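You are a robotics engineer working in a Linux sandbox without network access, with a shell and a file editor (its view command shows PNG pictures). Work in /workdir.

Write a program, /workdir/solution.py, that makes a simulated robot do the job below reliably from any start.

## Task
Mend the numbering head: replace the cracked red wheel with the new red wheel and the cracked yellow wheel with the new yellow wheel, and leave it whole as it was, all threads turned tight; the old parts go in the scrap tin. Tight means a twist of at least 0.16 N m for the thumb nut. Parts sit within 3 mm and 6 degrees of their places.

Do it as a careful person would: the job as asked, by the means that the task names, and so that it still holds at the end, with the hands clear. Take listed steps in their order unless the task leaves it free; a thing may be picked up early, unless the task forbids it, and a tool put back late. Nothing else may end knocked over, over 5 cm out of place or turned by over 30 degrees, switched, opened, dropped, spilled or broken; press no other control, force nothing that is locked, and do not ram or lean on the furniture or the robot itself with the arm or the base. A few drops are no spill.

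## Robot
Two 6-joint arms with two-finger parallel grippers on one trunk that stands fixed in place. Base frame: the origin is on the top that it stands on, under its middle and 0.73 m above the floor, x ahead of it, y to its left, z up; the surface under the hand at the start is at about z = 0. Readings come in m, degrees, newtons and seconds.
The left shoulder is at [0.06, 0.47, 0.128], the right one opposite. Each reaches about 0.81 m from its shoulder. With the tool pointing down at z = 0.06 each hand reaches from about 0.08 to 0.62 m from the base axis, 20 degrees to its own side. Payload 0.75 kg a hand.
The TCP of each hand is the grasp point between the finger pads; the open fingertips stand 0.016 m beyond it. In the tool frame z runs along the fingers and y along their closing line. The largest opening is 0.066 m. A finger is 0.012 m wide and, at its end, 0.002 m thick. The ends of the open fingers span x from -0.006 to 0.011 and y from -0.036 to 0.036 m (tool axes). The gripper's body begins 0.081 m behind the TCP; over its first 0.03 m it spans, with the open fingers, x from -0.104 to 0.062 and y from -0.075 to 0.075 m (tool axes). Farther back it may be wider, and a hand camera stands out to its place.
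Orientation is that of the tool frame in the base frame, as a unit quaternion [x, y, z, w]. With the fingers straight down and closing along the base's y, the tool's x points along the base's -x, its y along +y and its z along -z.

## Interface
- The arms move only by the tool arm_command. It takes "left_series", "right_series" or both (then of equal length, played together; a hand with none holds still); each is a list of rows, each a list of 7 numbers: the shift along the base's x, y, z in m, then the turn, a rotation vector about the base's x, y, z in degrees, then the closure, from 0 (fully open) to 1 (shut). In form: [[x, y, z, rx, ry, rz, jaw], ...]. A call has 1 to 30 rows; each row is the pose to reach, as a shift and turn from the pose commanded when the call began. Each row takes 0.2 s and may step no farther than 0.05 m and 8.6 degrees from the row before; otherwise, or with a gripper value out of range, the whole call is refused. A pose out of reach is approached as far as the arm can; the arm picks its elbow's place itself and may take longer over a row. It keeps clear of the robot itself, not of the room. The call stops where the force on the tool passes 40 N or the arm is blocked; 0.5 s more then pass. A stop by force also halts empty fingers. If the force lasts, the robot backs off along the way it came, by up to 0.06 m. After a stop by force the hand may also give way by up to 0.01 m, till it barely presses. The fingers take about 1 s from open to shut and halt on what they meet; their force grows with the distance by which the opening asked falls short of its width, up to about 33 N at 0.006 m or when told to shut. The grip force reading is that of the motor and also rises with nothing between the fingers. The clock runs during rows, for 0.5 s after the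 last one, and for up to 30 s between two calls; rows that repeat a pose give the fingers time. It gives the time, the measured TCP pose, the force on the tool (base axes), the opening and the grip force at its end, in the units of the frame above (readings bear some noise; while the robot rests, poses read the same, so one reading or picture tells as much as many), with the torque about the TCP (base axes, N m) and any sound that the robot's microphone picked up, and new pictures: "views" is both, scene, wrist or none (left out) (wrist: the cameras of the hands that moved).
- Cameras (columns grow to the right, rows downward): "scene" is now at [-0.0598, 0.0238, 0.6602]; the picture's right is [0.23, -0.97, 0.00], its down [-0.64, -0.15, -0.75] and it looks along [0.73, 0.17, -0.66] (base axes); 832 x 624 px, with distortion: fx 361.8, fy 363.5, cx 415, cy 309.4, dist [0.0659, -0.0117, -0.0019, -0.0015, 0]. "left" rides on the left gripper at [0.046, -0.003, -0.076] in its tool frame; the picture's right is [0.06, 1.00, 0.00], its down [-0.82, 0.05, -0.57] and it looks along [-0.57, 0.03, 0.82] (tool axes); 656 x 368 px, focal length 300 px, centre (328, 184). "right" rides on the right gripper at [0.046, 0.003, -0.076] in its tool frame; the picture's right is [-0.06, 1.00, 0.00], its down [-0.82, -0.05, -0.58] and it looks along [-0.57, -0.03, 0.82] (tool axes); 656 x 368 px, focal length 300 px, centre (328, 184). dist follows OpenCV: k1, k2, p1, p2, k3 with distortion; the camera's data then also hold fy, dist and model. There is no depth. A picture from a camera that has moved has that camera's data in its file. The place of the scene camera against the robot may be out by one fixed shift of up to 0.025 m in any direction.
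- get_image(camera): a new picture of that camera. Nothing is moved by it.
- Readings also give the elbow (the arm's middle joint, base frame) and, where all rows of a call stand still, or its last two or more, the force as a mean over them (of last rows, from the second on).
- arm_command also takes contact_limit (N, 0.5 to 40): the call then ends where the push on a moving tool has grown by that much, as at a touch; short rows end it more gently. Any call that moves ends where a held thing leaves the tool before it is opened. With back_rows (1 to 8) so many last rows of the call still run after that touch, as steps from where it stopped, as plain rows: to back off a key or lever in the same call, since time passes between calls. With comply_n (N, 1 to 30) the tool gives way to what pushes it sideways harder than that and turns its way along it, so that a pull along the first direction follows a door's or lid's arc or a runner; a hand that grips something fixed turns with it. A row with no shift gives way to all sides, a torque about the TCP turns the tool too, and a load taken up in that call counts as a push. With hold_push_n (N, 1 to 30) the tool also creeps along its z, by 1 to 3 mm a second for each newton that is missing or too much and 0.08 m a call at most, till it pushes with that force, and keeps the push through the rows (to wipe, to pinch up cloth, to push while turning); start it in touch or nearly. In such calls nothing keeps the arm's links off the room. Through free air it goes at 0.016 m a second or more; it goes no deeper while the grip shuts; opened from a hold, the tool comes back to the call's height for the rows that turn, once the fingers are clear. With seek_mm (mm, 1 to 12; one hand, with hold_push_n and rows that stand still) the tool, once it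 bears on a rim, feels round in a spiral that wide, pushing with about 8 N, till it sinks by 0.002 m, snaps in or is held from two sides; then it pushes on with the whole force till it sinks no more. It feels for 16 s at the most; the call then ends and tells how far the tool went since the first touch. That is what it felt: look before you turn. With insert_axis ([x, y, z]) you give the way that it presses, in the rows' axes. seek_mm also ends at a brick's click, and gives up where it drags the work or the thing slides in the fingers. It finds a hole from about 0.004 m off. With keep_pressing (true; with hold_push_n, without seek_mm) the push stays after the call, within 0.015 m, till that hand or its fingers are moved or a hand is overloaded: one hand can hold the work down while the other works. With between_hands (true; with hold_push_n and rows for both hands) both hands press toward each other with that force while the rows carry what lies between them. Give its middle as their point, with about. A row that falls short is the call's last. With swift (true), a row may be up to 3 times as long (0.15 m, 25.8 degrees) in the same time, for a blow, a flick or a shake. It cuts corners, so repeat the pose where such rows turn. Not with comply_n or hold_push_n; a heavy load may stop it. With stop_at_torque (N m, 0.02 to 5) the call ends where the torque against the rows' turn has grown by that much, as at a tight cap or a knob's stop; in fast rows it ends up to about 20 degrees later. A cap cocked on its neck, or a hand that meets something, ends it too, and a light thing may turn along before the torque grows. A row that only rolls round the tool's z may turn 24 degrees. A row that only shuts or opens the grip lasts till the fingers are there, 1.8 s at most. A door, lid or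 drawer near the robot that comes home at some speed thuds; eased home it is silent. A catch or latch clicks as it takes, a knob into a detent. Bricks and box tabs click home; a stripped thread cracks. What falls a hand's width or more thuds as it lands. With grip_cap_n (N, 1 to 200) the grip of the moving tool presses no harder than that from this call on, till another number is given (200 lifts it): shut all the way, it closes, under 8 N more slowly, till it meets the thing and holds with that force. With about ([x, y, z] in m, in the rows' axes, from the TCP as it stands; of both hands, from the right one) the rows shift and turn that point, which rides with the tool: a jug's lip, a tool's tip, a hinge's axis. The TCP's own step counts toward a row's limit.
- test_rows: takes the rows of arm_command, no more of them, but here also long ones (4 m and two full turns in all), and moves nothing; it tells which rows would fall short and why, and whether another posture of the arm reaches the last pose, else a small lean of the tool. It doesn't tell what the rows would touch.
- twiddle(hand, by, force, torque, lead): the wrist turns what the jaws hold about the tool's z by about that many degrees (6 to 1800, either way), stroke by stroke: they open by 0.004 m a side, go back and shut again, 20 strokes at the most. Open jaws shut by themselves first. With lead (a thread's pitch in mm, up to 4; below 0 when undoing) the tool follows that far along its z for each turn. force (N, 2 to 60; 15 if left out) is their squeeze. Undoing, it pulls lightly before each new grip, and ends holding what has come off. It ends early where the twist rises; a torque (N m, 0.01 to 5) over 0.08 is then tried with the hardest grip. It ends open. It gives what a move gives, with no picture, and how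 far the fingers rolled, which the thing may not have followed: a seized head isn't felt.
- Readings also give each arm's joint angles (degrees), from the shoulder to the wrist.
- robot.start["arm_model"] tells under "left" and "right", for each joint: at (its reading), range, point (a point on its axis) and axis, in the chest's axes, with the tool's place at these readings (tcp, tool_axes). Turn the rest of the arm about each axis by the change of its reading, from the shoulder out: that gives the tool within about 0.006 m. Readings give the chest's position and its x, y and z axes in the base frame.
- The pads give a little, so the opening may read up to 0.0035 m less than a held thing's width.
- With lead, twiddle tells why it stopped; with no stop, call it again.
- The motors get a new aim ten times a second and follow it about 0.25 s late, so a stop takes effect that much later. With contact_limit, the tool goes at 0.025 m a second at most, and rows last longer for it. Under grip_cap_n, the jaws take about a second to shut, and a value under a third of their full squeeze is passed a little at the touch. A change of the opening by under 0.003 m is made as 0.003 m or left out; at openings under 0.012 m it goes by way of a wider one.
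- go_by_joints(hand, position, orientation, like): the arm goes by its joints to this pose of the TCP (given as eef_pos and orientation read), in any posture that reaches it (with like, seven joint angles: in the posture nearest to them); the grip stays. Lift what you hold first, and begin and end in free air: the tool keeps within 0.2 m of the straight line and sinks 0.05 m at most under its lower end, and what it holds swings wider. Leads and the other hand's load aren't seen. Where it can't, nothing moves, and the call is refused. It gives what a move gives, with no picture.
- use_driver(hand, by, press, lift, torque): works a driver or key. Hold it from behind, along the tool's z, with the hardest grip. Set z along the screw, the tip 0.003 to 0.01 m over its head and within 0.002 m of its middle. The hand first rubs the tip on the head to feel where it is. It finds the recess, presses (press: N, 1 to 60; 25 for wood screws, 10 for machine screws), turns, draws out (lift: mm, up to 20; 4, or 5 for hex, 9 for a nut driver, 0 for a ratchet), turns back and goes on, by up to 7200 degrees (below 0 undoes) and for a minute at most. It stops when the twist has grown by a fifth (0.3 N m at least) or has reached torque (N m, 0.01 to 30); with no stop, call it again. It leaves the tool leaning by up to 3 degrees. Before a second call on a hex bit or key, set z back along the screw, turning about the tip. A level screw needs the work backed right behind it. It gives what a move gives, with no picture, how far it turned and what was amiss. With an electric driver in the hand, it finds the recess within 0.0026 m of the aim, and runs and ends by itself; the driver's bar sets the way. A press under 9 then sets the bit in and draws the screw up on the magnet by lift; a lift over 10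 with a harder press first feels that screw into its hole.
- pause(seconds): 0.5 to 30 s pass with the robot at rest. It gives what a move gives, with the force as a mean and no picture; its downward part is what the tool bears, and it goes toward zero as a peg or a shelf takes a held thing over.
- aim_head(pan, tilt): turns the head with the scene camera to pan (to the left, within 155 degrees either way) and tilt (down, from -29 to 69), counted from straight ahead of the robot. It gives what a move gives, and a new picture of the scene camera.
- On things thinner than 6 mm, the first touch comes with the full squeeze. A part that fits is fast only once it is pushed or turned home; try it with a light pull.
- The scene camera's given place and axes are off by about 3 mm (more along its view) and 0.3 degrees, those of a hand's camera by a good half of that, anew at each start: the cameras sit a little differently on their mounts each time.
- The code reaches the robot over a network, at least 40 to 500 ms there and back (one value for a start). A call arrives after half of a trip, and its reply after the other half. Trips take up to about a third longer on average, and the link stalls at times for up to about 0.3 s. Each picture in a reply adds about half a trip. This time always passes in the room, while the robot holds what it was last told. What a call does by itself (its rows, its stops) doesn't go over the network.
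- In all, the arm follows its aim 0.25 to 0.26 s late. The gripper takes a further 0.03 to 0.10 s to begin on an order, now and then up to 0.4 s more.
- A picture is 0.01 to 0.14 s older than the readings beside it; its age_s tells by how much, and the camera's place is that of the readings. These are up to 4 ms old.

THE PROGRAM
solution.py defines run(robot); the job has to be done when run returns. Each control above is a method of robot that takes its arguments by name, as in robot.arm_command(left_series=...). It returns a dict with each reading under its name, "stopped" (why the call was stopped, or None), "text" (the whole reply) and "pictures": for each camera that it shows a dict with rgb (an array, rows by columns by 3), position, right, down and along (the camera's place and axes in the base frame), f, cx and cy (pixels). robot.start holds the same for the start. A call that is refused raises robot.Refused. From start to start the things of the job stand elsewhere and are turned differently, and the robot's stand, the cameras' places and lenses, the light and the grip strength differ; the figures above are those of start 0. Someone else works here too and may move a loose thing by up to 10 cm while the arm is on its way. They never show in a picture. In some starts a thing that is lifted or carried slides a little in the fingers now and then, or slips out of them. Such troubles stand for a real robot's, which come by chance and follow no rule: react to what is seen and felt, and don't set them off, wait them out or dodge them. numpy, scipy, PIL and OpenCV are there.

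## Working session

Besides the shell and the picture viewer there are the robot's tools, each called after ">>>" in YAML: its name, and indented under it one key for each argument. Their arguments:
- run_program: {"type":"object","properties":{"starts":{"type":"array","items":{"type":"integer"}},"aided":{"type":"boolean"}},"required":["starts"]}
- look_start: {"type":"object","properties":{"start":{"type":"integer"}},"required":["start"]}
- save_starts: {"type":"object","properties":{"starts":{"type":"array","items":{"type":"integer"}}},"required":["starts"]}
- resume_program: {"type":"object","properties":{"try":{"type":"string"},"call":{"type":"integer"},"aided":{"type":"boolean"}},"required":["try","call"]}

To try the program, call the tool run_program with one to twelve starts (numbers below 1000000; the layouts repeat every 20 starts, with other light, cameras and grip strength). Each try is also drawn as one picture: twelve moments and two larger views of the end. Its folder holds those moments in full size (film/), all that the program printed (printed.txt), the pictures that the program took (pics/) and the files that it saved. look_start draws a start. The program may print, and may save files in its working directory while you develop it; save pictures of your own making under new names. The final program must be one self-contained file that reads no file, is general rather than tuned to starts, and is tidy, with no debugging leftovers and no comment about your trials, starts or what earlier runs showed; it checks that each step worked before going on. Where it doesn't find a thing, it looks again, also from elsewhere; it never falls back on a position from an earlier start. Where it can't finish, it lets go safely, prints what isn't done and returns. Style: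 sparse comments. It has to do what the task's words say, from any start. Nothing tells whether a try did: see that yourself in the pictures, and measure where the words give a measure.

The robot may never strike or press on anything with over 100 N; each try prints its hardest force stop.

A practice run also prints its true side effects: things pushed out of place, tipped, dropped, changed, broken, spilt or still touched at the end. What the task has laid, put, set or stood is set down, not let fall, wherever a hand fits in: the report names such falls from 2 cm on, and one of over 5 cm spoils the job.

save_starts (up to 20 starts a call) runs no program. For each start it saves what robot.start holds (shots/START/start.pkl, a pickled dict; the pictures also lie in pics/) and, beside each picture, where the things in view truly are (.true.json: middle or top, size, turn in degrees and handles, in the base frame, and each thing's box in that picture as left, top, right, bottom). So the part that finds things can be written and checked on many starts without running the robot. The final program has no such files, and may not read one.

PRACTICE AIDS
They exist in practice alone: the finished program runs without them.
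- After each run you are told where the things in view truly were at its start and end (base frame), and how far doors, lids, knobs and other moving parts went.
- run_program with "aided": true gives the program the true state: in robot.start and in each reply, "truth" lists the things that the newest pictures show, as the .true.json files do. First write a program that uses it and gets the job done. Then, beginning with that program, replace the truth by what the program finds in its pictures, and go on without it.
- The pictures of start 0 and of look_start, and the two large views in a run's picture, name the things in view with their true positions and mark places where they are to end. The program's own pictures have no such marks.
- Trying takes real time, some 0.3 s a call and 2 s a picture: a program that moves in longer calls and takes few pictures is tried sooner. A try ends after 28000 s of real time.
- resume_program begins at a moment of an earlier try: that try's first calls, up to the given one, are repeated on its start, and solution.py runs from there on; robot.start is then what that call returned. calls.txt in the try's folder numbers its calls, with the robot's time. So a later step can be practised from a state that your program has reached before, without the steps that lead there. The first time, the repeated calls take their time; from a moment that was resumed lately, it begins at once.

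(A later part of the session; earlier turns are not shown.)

```bash
cd /workdir; cut -c6-110 runs/003_start0/printed.txt | sed -n '1,85p'; python3 -c "
import json,pickle
for s in [0,20,2,22,12,32,13,33]:
    d=json.load(open(f'shots/{s}/pics/000_scene.true.json'))
    print(s,[(t['name'],t['centre'],t['size'][0],t['yaw'],t['tilt']) for t in d['things'] if t['name'] in ('yellow wheel','red wheel','service block')])
"
```

```text
cmd [0.35  0.026 0.191] err mm [ 0.9  5.  -1.8] rot [ 0.11  0.23 -0.11] F [-3.1, 4.7, -2.8] T [-0.02, -0.
cmd [0.35  0.026 0.191] err mm [ 1.2  4.5 -1.5] rot [ 0.    0.11 -0.11] F [-2.1, 4.6, -0.7] T [-0.02, -0.
cmd [0.35  0.026 0.191] err mm [ 1.2  4.5 -1.5] rot [ 0.    0.11 -0.11] F [-2.7, 4.1, -1.5] T [-0.03, -0.
cmd [0.35  0.026 0.191] err mm [ 1.2  4.5 -1.5] rot [ 0.    0.11 -0.11] F [-2.7, 3.2, -2.0] T [-0.03, -0.
cmd [0.352 0.026 0.191] err mm [ 0.1  3.3 -1.7] rot [ 0.11  0.11 -0.11] F [-2.2, 5.5, -1.9] T [-0.02, -0.
cmd [0.354 0.026 0.191] err mm [-0.6  1.8 -1.9] rot [ 0.    0.11 -0.11] F [-3.8, 4.7, -2.3] T [-0.02, -0.
cmd [0.356 0.026 0.191] err mm [-2.5  1.3 -1.2] rot [ 0.    0.11 -0.11] F [-3.4, 4.7, -1.3] T [-0.01, -0.
cmd [0.358 0.026 0.191] err mm [-3.4  0.   0. ] rot [ 0.    0.11 -0.11] F [-3.0, 5.2, -0.6] T [-0.01, -0.
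cmd [0.362 0.026 0.191] err mm [-3.2  0.6 -0.4] rot [ 0.    0.11 -0.11] F [-3.1, 4.8, -1.8] T [-0.05, 0.0
cmd [0.366 0.026 0.191] err mm [-3.7 -0.2 -0.8] rot [ 0.    0.11 -0.11] F [-3.6, 4.6, -1.6] T [-0.01, -0.
cmd [0.37  0.026 0.191] err mm [-3.4  0.1 -0.8] rot [ 0.    0.23 -0.11] F [-2.9, 3.7, -1.7] T [0.01, -0.0
cmd [0.368 0.026 0.191] err mm [-1.1 -0.6 -3.8] rot [ 0.    0.23 -0.11] F [1.0, -0.8, 1.4] T [-0.02, -0.0
cmd [0.366 0.026 0.191] err mm [ 0.6  0.2 -7.4] rot [ 0.46  0.46 -0.23] F [-1.2, 0.9, -1.1] T [-0.02, -0.
cmd [0.364 0.026 0.191] err mm [  2.8  -0.2 -11.5] rot [ 0.69  0.57 -0.11] F [4.4, -5.1, 1.4] T [0.04, 0.
cmd [0.362 0.026 0.191] err mm [  4.    0.7 -12.1] rot [ 0.69  0.69 -0.11] F [3.8, -4.5, 1.0] T [0.0, 0.0
cmd [0.36  0.026 0.191] err mm [  3.9   0.1 -12.4] rot [ 0.69  0.57 -0.23] F [4.2, -3.8, 1.0] T [0.05, -0
cmd [0.358 0.026 0.191] err mm [  4.7   1.  -11.9] rot [ 0.69  0.57 -0.11] F [4.0, -5.3, 2.1] T [0.01, 0.
cmd [0.356 0.026 0.191] err mm [  4.    1.4 -11.6] rot [ 0.69  0.57 -0.11] F [2.8, -4.5, 1.6] T [0.01, 0.
cmd [0.354 0.026 0.191] err mm [  3.7   1.1 -11.6] rot [ 0.69  0.57 -0.  ] F [3.6, -5.1, 1.7] T [0.04, 0.
cmd [0.35  0.026 0.191] err mm [  2.9  -0.6 -11.2] rot [ 0.92  0.46 -0.11] F [3.3, -4.4, 2.7] T [0.01, 0.
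cmd [0.346 0.026 0.191] err mm [  2.8  -0.1 -10.9] rot [ 0.92  0.46 -0.11] F [2.5, -4.3, 1.7] T [0.0, 0.0
cmd [0.342 0.026 0.191] err mm [  2.5  -0.5 -10.8] rot [ 0.92  0.46 -0.11] F [3.7, -4.8, 1.2] T [0.04, 0.
cmd [0.35  0.026 0.191] err mm [-4.9 -0.1 -2.2] rot [ 0.34  0.11 -0.23] F [-2.1, 4.3, -1.9] T [-0.05, 0.0
cmd [0.35  0.028 0.191] err mm [-3.3 -2.5 -3.1] rot [ 0.23  0.   -0.11] F [0.8, -3.3, 1.8] T [0.03, 0.06,
cmd [0.35  0.03  0.191] err mm [-2.5 -3.  -7.5] rot [ 0.57  0.23 -0.11] F [1.7, -3.7, 1.7] T [0.01, 0.03,
cmd [0.35  0.032 0.191] err mm [ -1.7  -3.1 -10.7] rot [ 0.8   0.46 -0.11] F [3.5, -4.1, 2.4] T [0.05, 0.
cmd [0.35  0.034 0.191] err mm [ -2.8  -3.4 -10.6] rot [ 0.92  0.46 -0.11] F [2.7, -5.1, 0.7] T [0.03, 0.
cmd [0.35  0.038 0.191] err mm [ -2.1  -3.6 -10.2] rot [ 0.8   0.46 -0.11] F [3.4, -5.4, 2.1] T [0.03, 0.
cmd [0.35  0.042 0.191] err mm [-1.5 -3.  -9.6] rot [ 0.8   0.34 -0.  ] F [2.6, -4.0, 1.0] T [0.01, 0.05,
cmd [0.35  0.046 0.191] err mm [-1.5 -3.1 -9.8] rot [ 0.8   0.34 -0.11] F [2.8, -4.3, 2.0] T [-0.02, 0.05
cmd [0.35  0.044 0.191] err mm [-1.9 -0.7 -9.4] rot [ 1.03  0.57 -0.11] F [-0.7, 0.7, -0.5] T [-0.02, 0.0
cmd [0.35  0.042 0.191] err mm [-1.2  0.8 -4.3] rot [ 0.46  0.23 -0.11] F [-1.5, 3.5, -0.8] T [-0.01, 0.0
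cmd [0.35  0.04  0.191] err mm [-1.   1.9 -0.4] rot [ 0.23  0.   -0.11] F [-3.4, 3.3, -1.5] T [-0.03, 0.0
cmd [0.35  0.038 0.191] err mm [ 0.2  2.7 -0.9] rot [ 0.23  0.   -0.11] F [-1.9, 4.0, -1.7] T [-0.01, 0.0
cmd [0.35  0.036 0.191] err mm [ 1.1  2.9 -1.5] rot [ 0.23  0.   -0.11] F [-3.4, 3.8, -1.5] T [-0.03, 0.0
cmd [0.35  0.034 0.191] err mm [ 2.   3.4 -1.7] rot [ 0.23  0.11 -0.  ] F [-2.9, 3.5, -1.9] T [-0.08, -0.
cmd [0.35  0.032 0.191] err mm [ 2.   3.3 -1.5] rot [ 0.23  0.   -0.  ] F [-2.8, 4.6, -1.3] T [0.02, 0.0,
cmd [0.35  0.03  0.191] err mm [ 1.1  3.9 -1.5] rot [ 0.23  0.   -0.  ] F [-2.6, 4.7, -1.5] T [-0.04, 0.0
cmd [0.35  0.026 0.191] err mm [ 1.2  3.5 -1.3] rot [ 0.23  0.11 -0.11] F [-2.4, 3.6, -2.5] T [-0.01, -0.
cmd [0.35  0.022 0.191] err mm [ 1.2  3.5 -1.4] rot [ 0.23  0.   -0.11] F [-2.4, 3.4, -1.8] T [-0.05, 0.0
cmd [0.35  0.018 0.191] err mm [ 1.7  3.  -1.4] rot [ 0.23  0.   -0.11] F [-2.8, 3.9, -1.1] T [-0.03, -0.
cmd [0.35  0.026 0.191] err mm [  0.1  -2.7 -11.3] rot [ 0.8   0.46 -0.11] F [3.7, -5.3, 2.5] T [-0.01, 0
cmd [0.35  0.026 0.193] err mm [ -1.3  -0.8 -13.2] rot [ 1.26  0.69 -0.11] F [-0.9, 0.3, -1.3] T [-0.04, 
cmd [0.35  0.026 0.195] err mm [ -1.6  -0.6 -11.7] rot [ 1.15  0.69 -0.11] F [-1.1, 1.2, -1.4] T [-0.03, 
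cmd [0.35  0.026 0.197] err mm [-1.5 -0.8 -6.9] rot [ 0.69  0.34 -0.11] F [-1.7, 2.7, -1.3] T [-0.02, 0.0
cmd [0.35  0.026 0.199] err mm [-1.4 -0.3 -5.1] rot [ 0.46  0.23 -0.11] F [-2.4, 3.5, -2.0] T [0.0, -0.04
cmd [0.35  0.026 0.203] err mm [-1.4 -0.4 -1. ] rot [ 0.23  0.   -0.11] F [-2.2, 4.0, -2.2] T [-0.02, -0.
cmd [0.35  0.026 0.207] err mm [-1.5  0.1 -2.1] rot [ 0.34  0.11 -0.11] F [-3.7, 3.5, -1.5] T [-0.02, -0.
cmd [0.35  0.026 0.211] err mm [-1.6 -0.5 -1.1] rot [ 0.23  0.   -0.11] F [-2.7, 3.1, -1.7] T [-0.02, -0.
cmd [0.35  0.026 0.209] err mm [-0.9 -1.7  0.1] rot [ 0.   -0.11 -0.11] F [-0.8, 0.7, -0.4] T [0.04, 0.04
cmd [0.35  0.026 0.207] err mm [-0.2 -2.6 -7.8] rot [ 0.57  0.34 -0.11] F [1.9, -4.1, 1.4] T [0.02, -0.01
cmd [0.35  0.026 0.205] err mm [ 0.4 -3.5 -6.2] rot [ 0.46  0.23 -0.11] F [2.0, -3.4, 1.1] T [0.04, 0.05,
cmd [0.35  0.026 0.203] err mm [  0.5  -3.4 -11.8] rot [ 0.92  0.46 -0.11] F [3.5, -5.2, 0.9] T [0.02, 0.
cmd [0.35  0.026 0.201] err mm [  0.5  -3.4 -11.5] rot [ 0.92  0.46 -0.11] F [3.1, -5.0, 1.9] T [0.01, 0.
cmd [0.35  0.026 0.199] err mm [  0.2  -3.  -11.9] rot [ 0.92  0.46 -0.11] F [3.0, -4.8, 1.2] T [0.03, -0
cmd [0.35  0.026 0.197] err mm [  0.2  -2.9 -11.9] rot [ 0.92  0.46 -0.11] F [2.7, -4.5, 1.3] T [0.04, 0.
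cmd [0.35  0.026 0.195] err mm [ -0.2  -2.7 -11.2] rot [ 0.92  0.46 -0.11] F [3.1, -4.4, 2.2] T [0.05, 0.
cmd [0.35  0.026 0.191] err mm [ -0.1  -2.2 -10.9] rot [ 0.92  0.46 -0.11] F [3.3, -4.9, 1.2] T [0.0, 0.0
cmd [0.35  0.026 0.187] err mm [ -0.2  -2.4 -11.9] rot [ 0.92  0.46 -0.11] F [3.0, -5.5, 1.3] T [0.04, 0.
cmd [0.35  0.026 0.183] err mm [ -0.5  -2.  -11.6] rot [ 0.92  0.46 -0.11] F [2.6, -4.3, 1.2] T [0.02, 0.
cmd [0.35  0.026 0.191] err mm [-1.7  0.  -9.7] rot [ 0.92  0.46 -0.11] F [-1.6, 2.0, -1.5] T [-0.04, 0.0
cmd [0.3504 0.0256 0.1918] err mm [-1.7 -0.  -9. ] rot [ 0.62  0.67 -0.21] F [-0.9, 2.4, -2.0] T [0.02, 0
cmd [0.363  0.0355 0.1882] err mm [  0.2  -1.9 -10.7] rot [0.81 0.57 0.26] F [2.7, -3.9, 1.5] T [0.0, 0.0
cmd [0.2802 0.0194 0.176 ] err mm [ 0.7  0.3 -8. ] rot [ 0.73  0.27 -0.04] F [1.2, -3.6, 0.5] T [0.01, -0
cmd [0.3512 0.0291 0.1908] err mm [-2.1  1.3 -1.2] rot [-0.02 -0.06  0.13] F [-1.4, 3.9, -1.6] T [-0.04, 
cmd [0.359  0.0269 0.188 ] err mm [ -1.7  -1.7 -10. ] rot [0.81 0.23 0.02] F [2.5, -3.8, 1.4] T [0.05, -0
cmd [0.3197 0.0197 0.1891] err mm [-1.1  0.7 -0.9] rot [-0.04 -0.02 -0.3 ] F [-1.6, 3.3, -1.0] T [-0.06, 
cmd [0.348  0.0256 0.1919] err mm [-2.7  0.8 -2.5] rot [0.36 0.18 0.24] F [-2.7, 3.5, -1.5] T [-0.02, 0.1
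cmd [0.3635 0.0338 0.1921] err mm [-1.2  0.9 -1. ] rot [ 0.4  -0.27 -0.38] F [-2.6, 3.8, -2.9] T [-0.02, 
cmd [0.404  0.0655 0.1953] err mm [  0.5   0.  -10.6] rot [0.81 0.55 0.61] F [3.1, -4.1, 2.3] T [0.02, 0.
cmd [0.3461 0.0272 0.1915] err mm [-0.9 -1.1 -1.7] rot [-0.07  0.02 -0.18] F [-2.5, 4.8, -1.7] T [-0.01, 
cmd [0.3456 0.0143 0.198 ] err mm [ 1.6 -1.9 -4.5] rot [ 0.3  -0.09 -0.17] F [1.6, -2.3, 0.9] T [0.04, -0
cmd [0.3975 0.0656 0.1986] err mm [ -0.1  -0.1 -10.1] rot [0.91 0.48 0.55] F [3.7, -3.5, 1.3] T [0.03, 0.
cmd [0.353  0.0241 0.1932] err mm [ 0.8  3.  -1.4] rot [-0.13  0.28 -0.11] F [-1.8, 3.8, -1.7] T [-0.05, 
cmd [0.3505 0.046  0.1918] err mm [-1.2 -2.  -8.8] rot [0.7  0.4  0.23] F [2.9, -4.1, 2.3] T [0.02, 0.03,
cmd [0.3117 0.0449 0.198 ] err mm [ 0.   1.9 -0.1] rot [ 0.05  0.08 -0.36] F [-2.0, 3.5, -1.7] T [-0.03, 
cmd [0.3491 0.0307 0.1905] err mm [-0.5  2.2 -1.1] rot [ 0.56 -0.37  0.64] F [-2.2, 3.3, -1.1] T [-0.03, 
cmd [0.3516 0.0201 0.1856] err mm [-3.2  0.7 -1.9] rot [ 0.62  0.02 -0.5 ] F [-3.4, 3.6, -0.9] T [0.04, -
cmd [ 0.3451 -0.0062  0.2015] err mm [  0.2   2.2 -13.2] rot [ 1.6   0.75 -0.39] F [-0.2, 2.3, -0.6] T [-
cmd [0.3432 0.0272 0.1903] err mm [ -1.8  -2.9 -10.3] rot [0.28 0.05 0.22] F [2.5, -4.7, 1.3] T [-0.06, -
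cmd [0.3569 0.0184 0.1967] err mm [-5.   1.5 -5.1] rot [ 0.37 -0.07 -0.62] F [-1.7, 2.6, -1.2] T [0.03, 0
cmd [0.3736 0.0513 0.1919] err mm [ 1.4 -2.6 -8.8] rot [1.   0.46 0.46] F [2.9, -3.6, 0.2] T [-0.02, 0.0,
cmd [0.3457 0.0268 0.1903] err mm [-2.4  0.5 -2.4] rot [-0.07 -0.06 -0.39] F [-3.6, 3.9, -0.7] T [-0.03, 
cmd [0.3536 0.0392 0.1909] err mm [-1.1 -0.5 -0.4] rot [-0.02 -0.16 -0.24] F [-3.3, 4.6, -2.2] T [-0.06, 
cmd [0.279  0.0629 0.1951] err mm [ 2.7 -1.4 -4.8] rot [ 0.43 -0.03 -0.24] F [2.0, -3.5, 1.9] T [0.02, 0.
0 [('red wheel', [0.379, 0.148, 0.018], 0.04, -86.0, 0), ('yellow wheel', [0.493, 0.319, 0.018], 0.04, 40.0, 0), ('service block', [0.35, 0.026, 0.063], 0.115, -95.0, 0)]
20 [('red wheel', [0.379, 0.148, 0.018], 0.04, -86.0, 0), ('yellow wheel', [0.493, 0.319, 0.018], 0.04, 40.0, 0), ('service block', [0.35, 0.026, 0.063], 0.115, -95.0, 0)]
2 [('red wheel', [0.299, 0.217, 0.012], 0.039, -121.0, 0), ('yellow wheel', [0.304, 0.402, 0.011], 0.039, -169.0, 35), ('service block', [0.325, 0.067, 0.055], 0.111, -85.0, 0)]
22 [('red wheel', [0.299, 0.217, 0.012], 0.039, -121.0, 0), ('yellow wheel', [0.304, 0.402, 0.011], 0.039, -169.0, 35), ('service block', [0.325, 0.067, 0.055], 0.111, -85.0, 0)]
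12 [('red wheel', [0.364, 0.254, 0.016], 0.042, -92.0, 0), ('yellow wheel', [0.368, 0.46, 0.013], 0.042, -14.0, 26), ('service block', [0.336, 0.127, 0.063], 0.12, -92.0, 0)]
32 [('red wheel', [0.364, 0.254, 0.016], 0.042, -92.0, 0), ('yellow wheel', [0.368, 0.46, 0.013], 0.042, -14.0, 26), ('service block', [0.336, 0.127, 0.063], 0.12, -92.0, 0)]
13 [('red wheel', [0.393, 0.311, 0.014], 0.04, -150.0, 0), ('yellow wheel', [0.357, 0.49, 0.011], 0.04, 141.0, 26), ('service block', [0.317, 0.157, 0.058], 0.113, -88.0, 0)]
33 [('red wheel', [0.393, 0.311, 0.014], 0.04, -150.0, 0), ('yellow wheel', [0.357, 0.49, 0.011], 0.04, 141.0, 26), ('service block', [0.317, 0.157, 0.058], 0.113, -88.0, 0)]
```

```bash
cd /workdir; cat > dev/kin0.py <<'EOF'
import numpy as np
from scipy.spatial.transform import Rotation as Rot
IDX=[0,1,3,4,5,6]
class Kin:
    def __init__(s,m,chest):
        s.at=np.radians(np.array(m['at']))[IDX]; s.pt=np.array(m['point'])[IDX]+chest
        s.ax=np.array(m['axis'])[IDX]; s.ax/=np.linalg.norm(s.ax,axis=1)[:,None]
        s.tcp=np.array(m['tcp'])+chest; s.R0=Rot.from_matrix(np.array(m['tool_axes']).T).as_matrix()
    def fk(s,q):
        R=np.eye(3); t=np.zeros(3); A=[];P=[]
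        for a,p,d in zip(s.ax,s.pt,q-s.at):
            A.append(R@a); P.append(R@p+t)
            Ri=Rot.from_rotvec(a*d).as_matrix()
            t=t+R@(p-Ri@p); R=R@Ri
        p=R@s.tcp+t; A=np.array(A);P=np.array(P)
        return p,R@s.R0,np.vstack([np.cross(A,p-P).T,A.T])
    def ik(s,p,R,q):
        q=q.copy()
        for i in range(30):
            p0,R0,J=s.fk(q)
            e=np.r_[p-p0,Rot.from_matrix(R@R0.T).as_rotvec()]
            q+=np.linalg.solve(J,e)
            if np.abs(e).max()<1e-7: break
        return q
EOF
python3 - <<'EOF'
import sys; sys.path.insert(0,'/workdir/dev')
from kin0 import *
import pickle
np.set_printoptions(precision=2,suppress=True,linewidth=200)
m,log=pickle.load(open('/workdir/runs/003_start0/out.pkl','rb'))
K=Kin(m['left'],np.array([-0.0001,0,0.1282]))
for i,(cp,cq,r) in enumerate(log):
    q=np.radians(r['left_joint angles'])[IDX]
    p,R,J=K.fk(q)
    qm=K.ik(np.array(r['left_eef_pos']),Rot.from_quat(r['left_orientation']).as_matrix(),q)
    qc=K.ik(cp,Rot.from_quat(cq).as_matrix(),q)
    tau=J.T@np.r_[r['left_contact_force'],r['left_wrist_torque']]
    if i<45 or i>100: print(i,np.degrees(qm-q) if i<3 else '',np.degrees(qm),np.degrees(qc-qm),tau)
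EOF
```

```text
0 [0.01 0.01 0.12 0.07 0.01 0.08] [ 56.41  38.81  38.82   0.17 102.61  56.28] [ 0.43  1.37 -2.84 -0.13  1.24  0.52] [ 0.03  1.11  1.56  0.01  1.1  -0.04]
1 [ 0.02 -0.15  0.3   0.04 -0.16  0.09] [ 56.42  38.85  38.7    0.14 102.54  56.29] [ 0.41  1.34 -2.72 -0.1   1.31  0.51] [-0.35  0.03  0.84 -0.15  0.96 -0.07]
2 [ 0.02 -0.15  0.3   0.04 -0.16  0.09] [ 56.42  38.85  38.7    0.14 102.54  56.29] [ 0.41  1.34 -2.72 -0.1   1.31  0.51] [-0.02  0.43  1.04 -0.04  0.92  0.01]
3  [ 56.42  38.85  38.7    0.14 102.54  56.29] [ 0.41  1.34 -2.72 -0.1   1.31  0.51] [ 0.28  0.74  1.08  0.06  0.77 -0.03]
4  [ 56.44  39.57  37.43   0.08 103.18  56.29] [ 0.22  1.1  -2.33 -0.03  1.08  0.33] [-0.62  0.61  1.28 -0.25  1.12 -0.02]
5  [ 56.39  40.24  36.26   0.14 103.59  56.26] [ 0.09  0.93 -2.08 -0.1   1.08  0.18] [ 0.31  0.82  1.42  0.1   1.17 -0.01]
6  [ 56.41  40.52  35.61   0.14 103.96  56.28] [-0.11  1.18 -2.39 -0.1   1.15 -0.02] [0.08 0.31 1.09 0.02 1.14 0.04]
7  [ 56.39  41.43  33.7    0.14 104.95  56.26] [-0.27  0.81 -1.5  -0.1   0.62 -0.18] [-0.24 -0.07  0.89 -0.09  1.18  0.04]
8  [ 55.98  42.28  32.22   0.14 105.59  55.85] [-0.21  1.15 -2.23 -0.1   1.01 -0.12] [-0.09  0.58  1.17  0.02  1.12  0.03]
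9  [ 55.72  43.61  29.82   0.14 106.66  55.59] [-0.3   1.16 -2.35 -0.1   1.12 -0.21] [0.19 0.47 1.09 0.04 1.13 0.02]
10  [ 55.29  45.07  27.08   0.24 108.01  55.2 ] [-0.22  1.3  -2.63 -0.2   1.2  -0.17] [ 0.1   0.61  0.98 -0.01  0.92  0.05]
11  [ 55.3   44.94  27.92   0.24 107.3   55.21] [-0.06  0.59 -1.88 -0.2   1.16 -0.01] [-0.23 -0.71 -0.56 -0.08 -0.27  0.03]
12  [ 55.31  44.86  28.81   0.16 107.    55.08] [ 0.11 -0.08 -1.33 -0.12  0.77  0.3 ] [0.26 0.47 0.44 0.07 0.24 0.  ]
13  [ 55.33  44.94  29.46   0.12 106.52  55.2 ] [ 0.26 -0.86 -0.67 -0.08  0.65  0.35] [-0.36 -0.37 -1.15 -0.14 -1.29 -0.03]
14  [ 55.31  44.31  30.76   0.22 105.91  55.2 ] [ 0.46 -0.88 -0.77 -0.18  0.69  0.53] [-0.31 -0.22 -0.98 -0.08 -1.15 -0.  ]
15  [ 55.56  43.78  31.81   0.13 105.33  55.32] [ 0.38 -0.96 -0.68 -0.08  0.74  0.59] [-0.67 -0.22 -0.94 -0.28 -1.06 -0.04]
16  [ 55.61  43.13  32.92   0.13 104.87  55.48] [ 0.51 -0.88 -0.72 -0.09  0.71  0.6 ] [-0.15 -0.76 -1.42 -0.03 -1.29 -0.02]
17  [ 55.83  42.28  34.43   0.13 104.21  55.69] [ 0.47 -0.58 -1.21 -0.09  0.91  0.57] [ 0.11 -0.57 -1.14  0.04 -1.04 -0.  ]
18  [ 56.05  41.81  35.3    0.14 103.81  56.03] [ 0.43 -0.64 -1.12 -0.09  0.86  0.41] [-0.06 -0.56 -1.28 -0.04 -1.21 -0.02]
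19  [ 56.66  41.49  35.8   -0.08 103.75  56.47] [ 0.18 -1.31  0.18  0.13  0.11  0.32] [-0.11 -1.14 -1.5  -0.04 -1.07 -0.07]
20  [ 57.    40.39  37.75  -0.08 102.9   56.82] [ 0.2  -1.12 -0.1   0.12  0.21  0.35] [ 0.12 -0.64 -1.18  0.05 -0.99  0.01]
21  [ 57.41  39.6   39.16  -0.07 102.28  57.23] [ 0.16 -1.19  0.04  0.11  0.14  0.3 ] [-0.24 -0.24 -1.13 -0.06 -1.13 -0.04]
22  [ 57.32  39.4   37.85  -0.05 103.13  57.03] [-0.49  0.79 -1.86  0.09  0.72 -0.23] [-0.3   0.67  1.14 -0.08  0.9   0.01]
23  [ 57.21  39.58  37.69  -0.09 102.95  57.03] [-0.49 -0.1  -0.42  0.13  0.33 -0.35] [ 0.54 -0.7  -0.9   0.24 -0.58  0.05]
24  [ 57.05  39.44  38.8   -0.08 102.39  56.87] [-0.45 -0.64 -0.3   0.12  0.34 -0.31] [ 0.27 -0.65 -1.03  0.13 -0.78  0.04]
25  [ 56.84  39.17  39.92  -0.02 101.86  56.67] [-0.36 -1.03 -0.25  0.06  0.35 -0.24] [-0.38 -0.91 -1.39 -0.12 -0.99  0.02]
26  [ 56.86  38.54  41.03  -0.08 101.47  56.69] [-0.51 -1.03 -0.23  0.12  0.24 -0.37] [ 0.21 -0.03 -1.    0.1  -1.1   0.07]
27  [ 56.55  37.44  42.92  -0.02 100.59  56.38] [-0.43 -1.12  0.01  0.06  0.2  -0.31] [ 0.   -0.72 -1.52  0.02 -1.23  0.07]
28  [56.25 36.2  44.99 -0.12 99.69 56.18] [-0.38 -1.02 -0.08  0.16  0.24 -0.36] [ 0.02 -0.23 -0.99  0.05 -0.91  0.01]
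29  [56.01 35.14 46.89 -0.12 98.85 55.83] [-0.4  -1.03 -0.11  0.17  0.28 -0.26] [ 0.   -0.75 -1.39  0.06 -1.01  0.04]
30  [56.   35.33 46.48 -0.06 99.39 55.83] [-0.26 -0.69 -0.62  0.1   0.13 -0.13] [0.08 0.19 0.29 0.05 0.18 0.02]
31  [55.95 35.09 45.91 -0.03 99.54 55.79] [-0.09  0.09 -1.    0.07  0.4   0.04] [-0.4   0.19  0.8  -0.14  0.74  0.03]
32  [ 56.02  35.22  44.92  -0.09 100.07  55.84] [-0.02  0.52 -0.99  0.13  0.28  0.11] [0.47 0.46 1.11 0.2  0.9  0.03]
33  [ 55.98  35.75  44.09  -0.09 100.37  55.8 ] [ 0.14  0.56 -1.17  0.13  0.41  0.27] [-0.3   0.6   1.13 -0.12  0.87 -0.04]
34  [ 56.01  36.4   43.06  -0.09 100.75  55.83] [ 0.23  0.5  -1.18  0.13  0.49  0.37] [ 0.4   0.46  1.17  0.18  1.   -0.04]
35  [ 55.98  37.09  41.89   0.01 101.31  55.93] [ 0.38  0.43 -1.09  0.03  0.41  0.38] [ 0.26  0.62  1.11  0.1   0.81 -0.03]
36  [ 56.15  37.66  40.83  -0.09 101.73  56.08] [ 0.33  0.49 -1.16  0.13  0.49  0.36] [-0.09  0.37  1.15 -0.05  1.09 -0.04]
37  [ 56.31  37.91  40.39  -0.09 101.92  56.25] [ 0.29  0.89 -1.89  0.13  0.81  0.31] [-0.19  0.43  1.16 -0.05  1.04 -0.04]
38  [ 56.53  39.47  37.53   0.01 103.27  56.37] [ 0.3   0.71 -1.55  0.03  0.58  0.43] [ 0.02  1.03  1.28 -0.    0.84 -0.01]
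39  [ 56.81  40.8   35.13  -0.09 104.28  56.62] [ 0.27  0.92 -1.96  0.13  0.85  0.41] [0.07 0.66 1.   0.05 0.79 0.01]
40  [ 57.02  42.75  31.55  -0.09 105.92  56.84] [ 0.28  0.72 -1.62  0.13  0.71  0.43] [ 0.14  0.25  0.84  0.04  0.92 -0.02]
41  [ 57.01  41.44  35.92  -0.01 103.59  56.84] [-0.17 -1.25  0.06  0.05  0.27 -0.04] [-0.11 -0.99 -1.58 -0.02 -1.28 -0.  ]
42  [ 57.04  41.19  36.36  -0.07 103.91  56.86] [-0.21 -0.78 -1.18  0.11  0.53 -0.07] [0.3  0.59 0.41 0.09 0.08 0.01]
43  [ 57.04  41.25  35.57  -0.01 104.55  56.87] [-0.2  -0.6  -1.21  0.05  0.48 -0.07] [ 0.14  0.63  0.59  0.07  0.29 -0.  ]
44  [ 57.05  41.21  34.29  -0.05 105.29  56.88] [-0.22 -0.31 -0.8   0.09  0.35 -0.08] [-0.    0.49  0.77  0.03  0.63 -0.02]
101  [ 54.41  39.9   36.24   5.32 103.51  56.77] [  0.21  12.59 -24.42  -1.41  13.38  -0.07] [ 0.08  0.82  1.32 -0.03  1.04  0.04]
102  [50.13 15.06 79.26  7.94 80.32 49.45] [ 0.27  1.83 -3.69 -2.25  2.41  0.18] [ 0.3  -0.49 -0.92  0.19 -0.48 -0.  ]
103  [56.34 36.21 43.02  1.55 99.58 57.02] [  0.6    6.37 -11.62  -2.15   6.68  -0.2 ] [ 0.21  0.81  1.38  0.09  1.02 -0.02]
104  [56.41 27.73 59.24  0.77 90.1  56.15] [ 0.27  2.1  -4.59 -2.01  3.51 -0.31] [-0.72 -0.35 -1.   -0.23 -0.73  0.05]
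105  [57.15 25.06 64.91 -3.75 83.48 52.72] [ 0.77  2.38 -5.05 -2.57  3.5   0.19] [ 0.21 -0.09 -1.02  0.06 -0.84  0.01]
106  [55.88 33.64 47.98  1.69 95.78 55.8 ] [  0.05   5.82 -10.49  -1.69   6.3    0.06] [ 0.17  0.61  1.28 -0.    0.96 -0.03]
107  [ 57.14  40.78  36.13   1.3  104.6   56.83] [  0.39   8.67 -16.53  -2.12   9.25  -0.41] [ 0.46  0.55  1.06  0.15  0.92 -0.05]
108  [59.91 35.29 53.78 -3.42 87.65 54.51] [ 0.57  2.53 -6.47 -2.33  4.37 -0.45] [-0.03 -0.18 -1.14 -0.03 -0.99  0.02]
109  [56.47 34.39 49.34  2.59 95.77 57.03] [ 0.12  3.76 -9.41 -1.74  5.66  0.12] [-0.16  0.85  0.7  -0.11  0.21 -0.04]
110  [57.88 31.93 52.51 -0.38 93.85 59.63] [ 0.45  3.38 -7.56 -2.08  5.12 -0.09] [ 0.31 -0.61 -1.19  0.1  -0.8  -0.05]
111  [46.08 22.95 69.03 19.12 72.84 43.72] [ 0.3   2.07 -5.4  -2.02  3.42  0.57] [-0.06 -0.28 -1.04  0.09 -0.74  0.01]
112  [56.71 34.46 46.26  1.92 97.51 56.94] [  0.38   6.52 -11.74  -2.15   7.13  -0.24] [ 0.48  0.28  1.02  0.18  0.92 -0.03]
113  [ 56.72  39.78  36.25   0.91 102.08  56.76] [  0.24  17.08 -33.47  -2.62  17.7   -1.29] [-0.31  0.3   1.   -0.08  1.02  0.  ]
114  [59.72 22.19 67.28 -2.37 83.39 61.29] [ 0.15  2.02 -4.51 -1.73  3.5   0.35] [ 0.09  0.1  -0.88  0.01 -0.8  -0.04]
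115  [56.59 34.28 46.76  1.88 97.03 57.15] [ -0.05   6.53 -12.02  -1.68   7.28  -0.78] [-0.44  0.53  0.93 -0.18  0.68  0.07]
116  [ 56.61  39.46  37.24   2.5  101.75  56.98] [  0.53  12.19 -23.63  -1.52  13.02  -0.17] [ 0.06  0.39  1.06 -0.03  1.   -0.03]
117  [57.27 33.43 48.41  2.19 85.6  58.9 ] [ 0.53  3.99 -9.38 -2.13  6.01  0.27] [-0.33 -0.58 -1.47 -0.09 -1.18 -0.05]
118  [56.41 33.97 47.35  2.3  96.35 56.89] [ -0.16   5.77 -10.48  -1.87   6.3   -0.61] [0.6  0.53 1.14 0.22 0.87 0.02]
119  [ 56.16  38.41  40.47  -0.56 102.41  54.63] [ -0.1    8.57 -15.85  -2.57   8.87  -1.44] [0.01 1.23 1.45 0.04 0.86 0.03]
120  [ 52.99  51.01  17.12   3.79 114.37  58.56] [-1.1   4.6  -8.1  -0.09  4.95  0.92] [-0.3  -0.37  0.05 -0.12  0.43 -0.04]
```

```bash
cd /workdir; cut -c10-85 runs/003_start0/printed.txt | sed -n '86,104p'; python3 - <<'EOF'
import pickle
m,log=pickle.load(open('/workdir/runs/003_start0/out.pkl','rb'))
print([(i,r['stopped']) for i,(a,b,r) in enumerate(log) if r['stopped']])
ks=set()
for a,b,r in log: ks|=set(r.keys())
print(ks)
print([(i,r['left_joint angles'][3]) for i,(a,b,r) in enumerate(log) if i>84 and i<104])
EOF
```

```text
[0.351  0.0249 0.1887] err mm [-3.5 -0.  -0.7] rot [0.41 0.14 0.27] F [-3.3,
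[0.3471 0.0268 0.1876] err mm [ -1.1  -4.3 -10.5] rot [0.68 0.24 0.22] F [2.
[0.359  0.0228 0.1768] err mm [  1.4  -1.2 -10.2] rot [1.2  0.42 0.55] F [2.
[0.3484 0.0253 0.1932] err mm [ 0.9  2.1 -1.2] rot [-0.31  0.41 -0.14] F [-2
[0.3665 0.0352 0.1953] err mm [-0.1  1.7 -2.1] rot [ 0.02 -0.23  0.17] F [-2
[0.3684 0.0214 0.1733] err mm [ 1.6  0.4 -9.9] rot [ 0.55  0.61 -0.54] F [1.
[0.3494 0.0229 0.1917] err mm [ -0.2  -0.8 -13.5] rot [ 1.27  0.04 -0.54] F 
[0.3452 0.0399 0.1924] err mm [ 1.4 -1.8 -8.4] rot [0.71 0.44 0.46] F [3.4, 
[0.3826 0.0245 0.1876] err mm [-6.5  7.1 -2.8] rot [-2.15  1.43  0.28] F [-0
[0.3486 0.0278 0.1902] err mm [-9.4  0.7 -7.5] rot [-1.69  0.84 -0.45] F [2.
[0.3581 0.0212 0.1917] err mm [-11.8   5.3  -3.3] rot [-1.78  0.66 -0.38] F 
[0.3541 0.0953 0.1816] err mm [-8.8  0.1 -7.5] rot [-2.37  1.09  0.51] F [3.
[0.35   0.0243 0.19  ] err mm [-7.8  6.5 -1.6] rot [-2.29  0.86  0.76] F [-2
[0.3435 0.0328 0.189 ] err mm [ -7.1   1.8 -10.3] rot [-1.57  0.86  0.01] F 
[ 0.3358 -0.0041  0.1826] err mm [ -9.6   2.  -11.2] rot [-1.31  0.5   0.27]
[0.3462 0.0225 0.1889] err mm [-5.2  3.8 -9.6] rot [-1.95  1.42  1.1 ] F [4.
[0.363  0.0225 0.1944] err mm [-8.9  5.7 -1.2] rot [-2.21  0.49  0.81] F [-3
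[0.3385 0.1026 0.1871] err mm [-8.7  2.  -4.2] rot [-1.84  1.35  0.51] F [0.
[0.3532 0.0232 0.192 ] err mm [-7.1  7.6 -0.4] rot [-2.35  0.97  0.36] F [-3
[]
{'left_elbow', 'chest position', 'right_eef_pos', 'stopped', 'chest axes', 'right_elbow', 'left_eef_pos', 'left_wrist_torque', 'left_gripper_width', 'right_mean force', 'left_joint angles', 'right_wrist_torque', 'left_mean force', 'right_gripper_force', 't', 'right_gripper_width', 'left hand out of reach, approached as far as the arm can', 'left_contact_force', 'left_orientation', 'right_contact_force', 'right_joint angles', "left joints allow a turn about the tool's z of", 'right_orientation', 'left_gripper_force', 'head pan, tilt'}
[(85, 37.2), (86, 40.7), (87, 55.8), (88, 36.7), (89, 31.6), (90, 37.6), (91, 36.0), (92, 50.1), (93, 16.9), (94, 47.7), (95, 47.0), (96, 67.7), (97, 42.5), (98, 44.1), (99, 48.1), (100, 48.3), (101, 36.2), (102, 79.3), (103, 43.1)]
```

```bash
cd /workdir; cat > dev/crop.py <<'EOF'
import sys
from PIL import Image, ImageDraw
out=sys.argv[1]; sc=int(sys.argv[2]); cols=int(sys.argv[3]); a=sys.argv[4:]
tiles=[]
for it in a:
    f,b=it.split(':'); x0,y0,x1,y1=map(int,b.split(','))
    im=Image.open(f).convert('RGB').crop((x0,y0,x1,y1)).resize(((x1-x0)*sc,(y1-y0)*sc),Image.BICUBIC)
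    d=ImageDraw.Draw(im)
    for x in range((x0+19)//20*20,x1,20): d.line([((x-x0+.5)*sc,0),((x-x0+.5)*sc,6)],fill=(0,255,0)); d.text(((x-x0)*sc,7),str(x),fill=(0,255,0))
    for y in range((y0+19)//20*20,y1,20): d.line([(0,(y-y0+.5)*sc),(6,(y-y0+.5)*sc)],fill=(0,255,0)); d.text((7,(y-y0)*sc),str(y),fill=(0,255,0))
    tiles.append(im)
w=max(i.width for i in tiles); h=max(i.height for i in tiles)
W=Image.new('RGB',(w*cols,h*((len(tiles)+cols-1)//cols)))
for i,im in enumerate(tiles): W.paste(im,((i%cols)*w,(i//cols)*h))
W.save(out)
EOF
P=runs/002_start0/pics; python3 dev/crop.py /tmp/a.png 3 2 $P/010_left.png:190,0,450,200 $P/011_left.png:200,90,460,320 $P/012_left.png:190,110,450,368 $P/016_left.png:200,110,460,368
```

```text
(no output)
```

View /tmp/a.png

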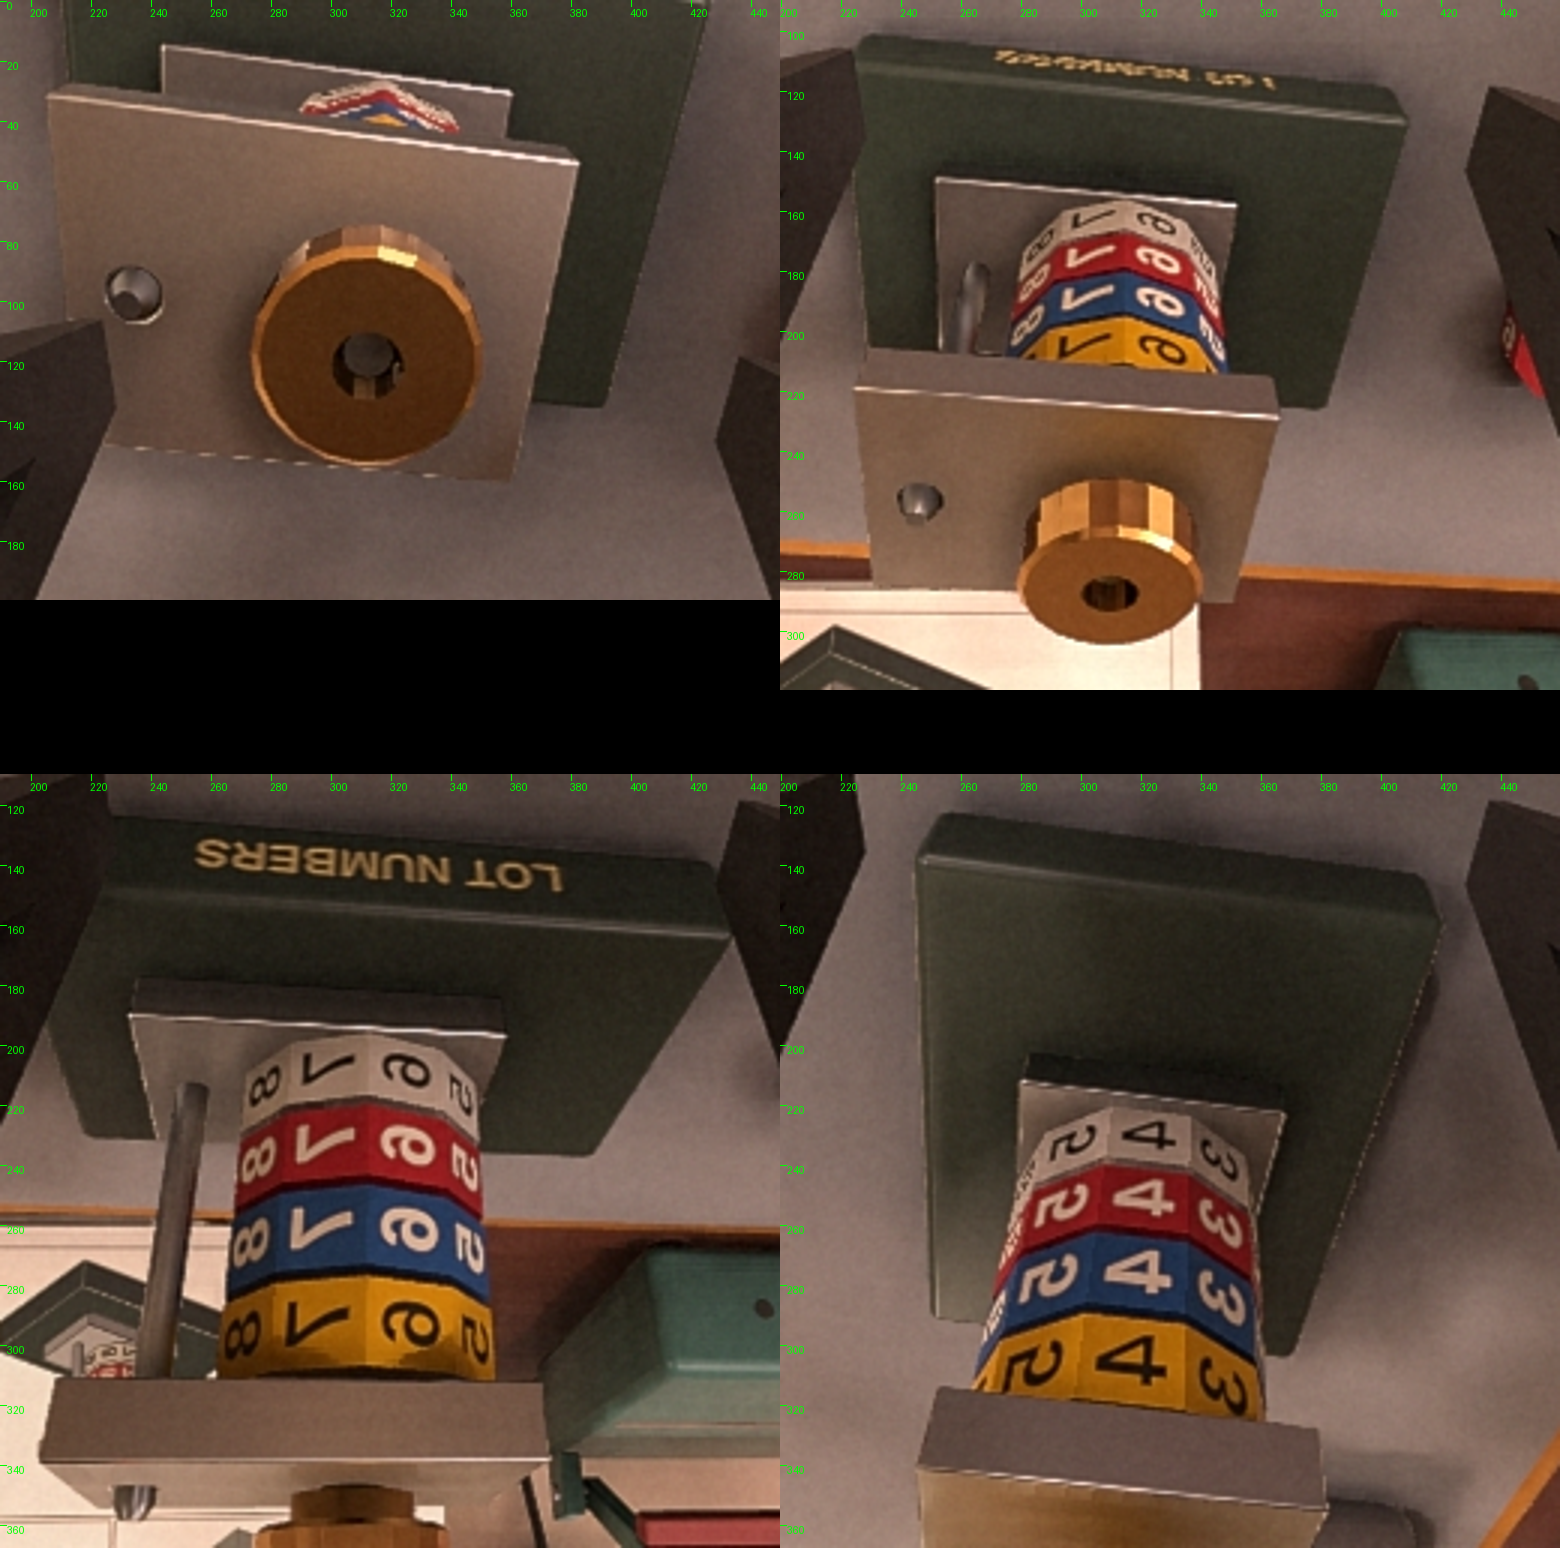

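```bash
cd /workdir; python3 - <<'EOF'
import json,numpy as np
rows=[]
for s in range(20):
    d={}
    for c in ['scene','left','right']:
        for t in json.load(open(f'shots/{s}/pics/000_{c}.true.json'))['things']:
            if 'centre' in t and 'size' in t: d[t['name']]=t
    if 'service block' not in d: continue
    b=d['service block']; z0=np.mean([b['foot_top_z'][0], d['red wheel']['foot_top_z'][0], b['centre'][2]-b['size'][2]/2])
    v={'bx':b['size'][0],'by':b['size'][1],'bz':b['size'][2]}
    for n in ['white wheel','cracked red wheel','blue wheel','cracked yellow wheel','end plate','thumb nut']:
        t=d[n]; v[n+' lo']=t['foot_top_z'][0]-z0; v[n+' mid']=t['centre'][2]-z0; v[n+' hi']=t['foot_top_z'][1]-z0
    for n in ['white wheel','end plate','thumb nut']:
        for k in range(3): v[n+' s%d'%k]=d[n]['size'][k]
    v['poff']=np.linalg.norm(np.subtract(d['end plate']['centre'],b['centre'])[:2])
    rows.append(v)
K=list(rows[0]); A=np.array([[r[k] for k in K] for r in rows])
s=A[:,:3].sum(1)/(0.115+0.0825+0.1032)
print(np.round(s,3))
for k,c,e in zip(K,(A/s[:,None]).mean(0),(A/s[:,None]).std(0)): print(k,round(c*1000,2),round(e*1000,2), end=' | ')
EOF
```

```text
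[0.998 1.008 0.961 0.988 1.031 1.028 0.964 1.041 0.984 1.018 1.041 0.984
 1.001 0.998 1.001 1.008 0.981]
bx 115.13 0.22 | by 82.48 0.27 | bz 103.09 0.27 | white wheel lo 28.75 0.39 | white wheel mid 35.56 0.32 | white wheel hi 42.13 0.41 | cracked red wheel lo 42.01 0.34 | cracked red wheel mid 48.83 0.23 | cracked red wheel hi 55.46 0.36 | blue wheel lo 55.34 0.38 | blue wheel mid 62.15 0.38 | blue wheel hi 68.96 0.26 | cracked yellow wheel lo 68.79 0.36 | cracked yellow wheel mid 75.48 0.37 | cracked yellow wheel hi 82.17 0.41 | end plate lo 82.11 0.4 | end plate mid 86.92 0.39 | end plate hi 91.86 0.43 | thumb nut lo 92.86 0.43 | thumb nut mid 99.96 0.39 | thumb nut hi 107.12 0.41 | white wheel s0 40.22 0.33 | white wheel s1 42.27 0.34 | white wheel s2 13.38 0.3 | end plate s0 61.47 0.33 | end plate s1 44.09 0.35 | end plate s2 9.62 0.33 | thumb nut s0 26.89 0.27 | thumb nut s1 25.71 0.3 | thumb nut s2 14.32 0.28 | poff 7.6 0.42 | 
```

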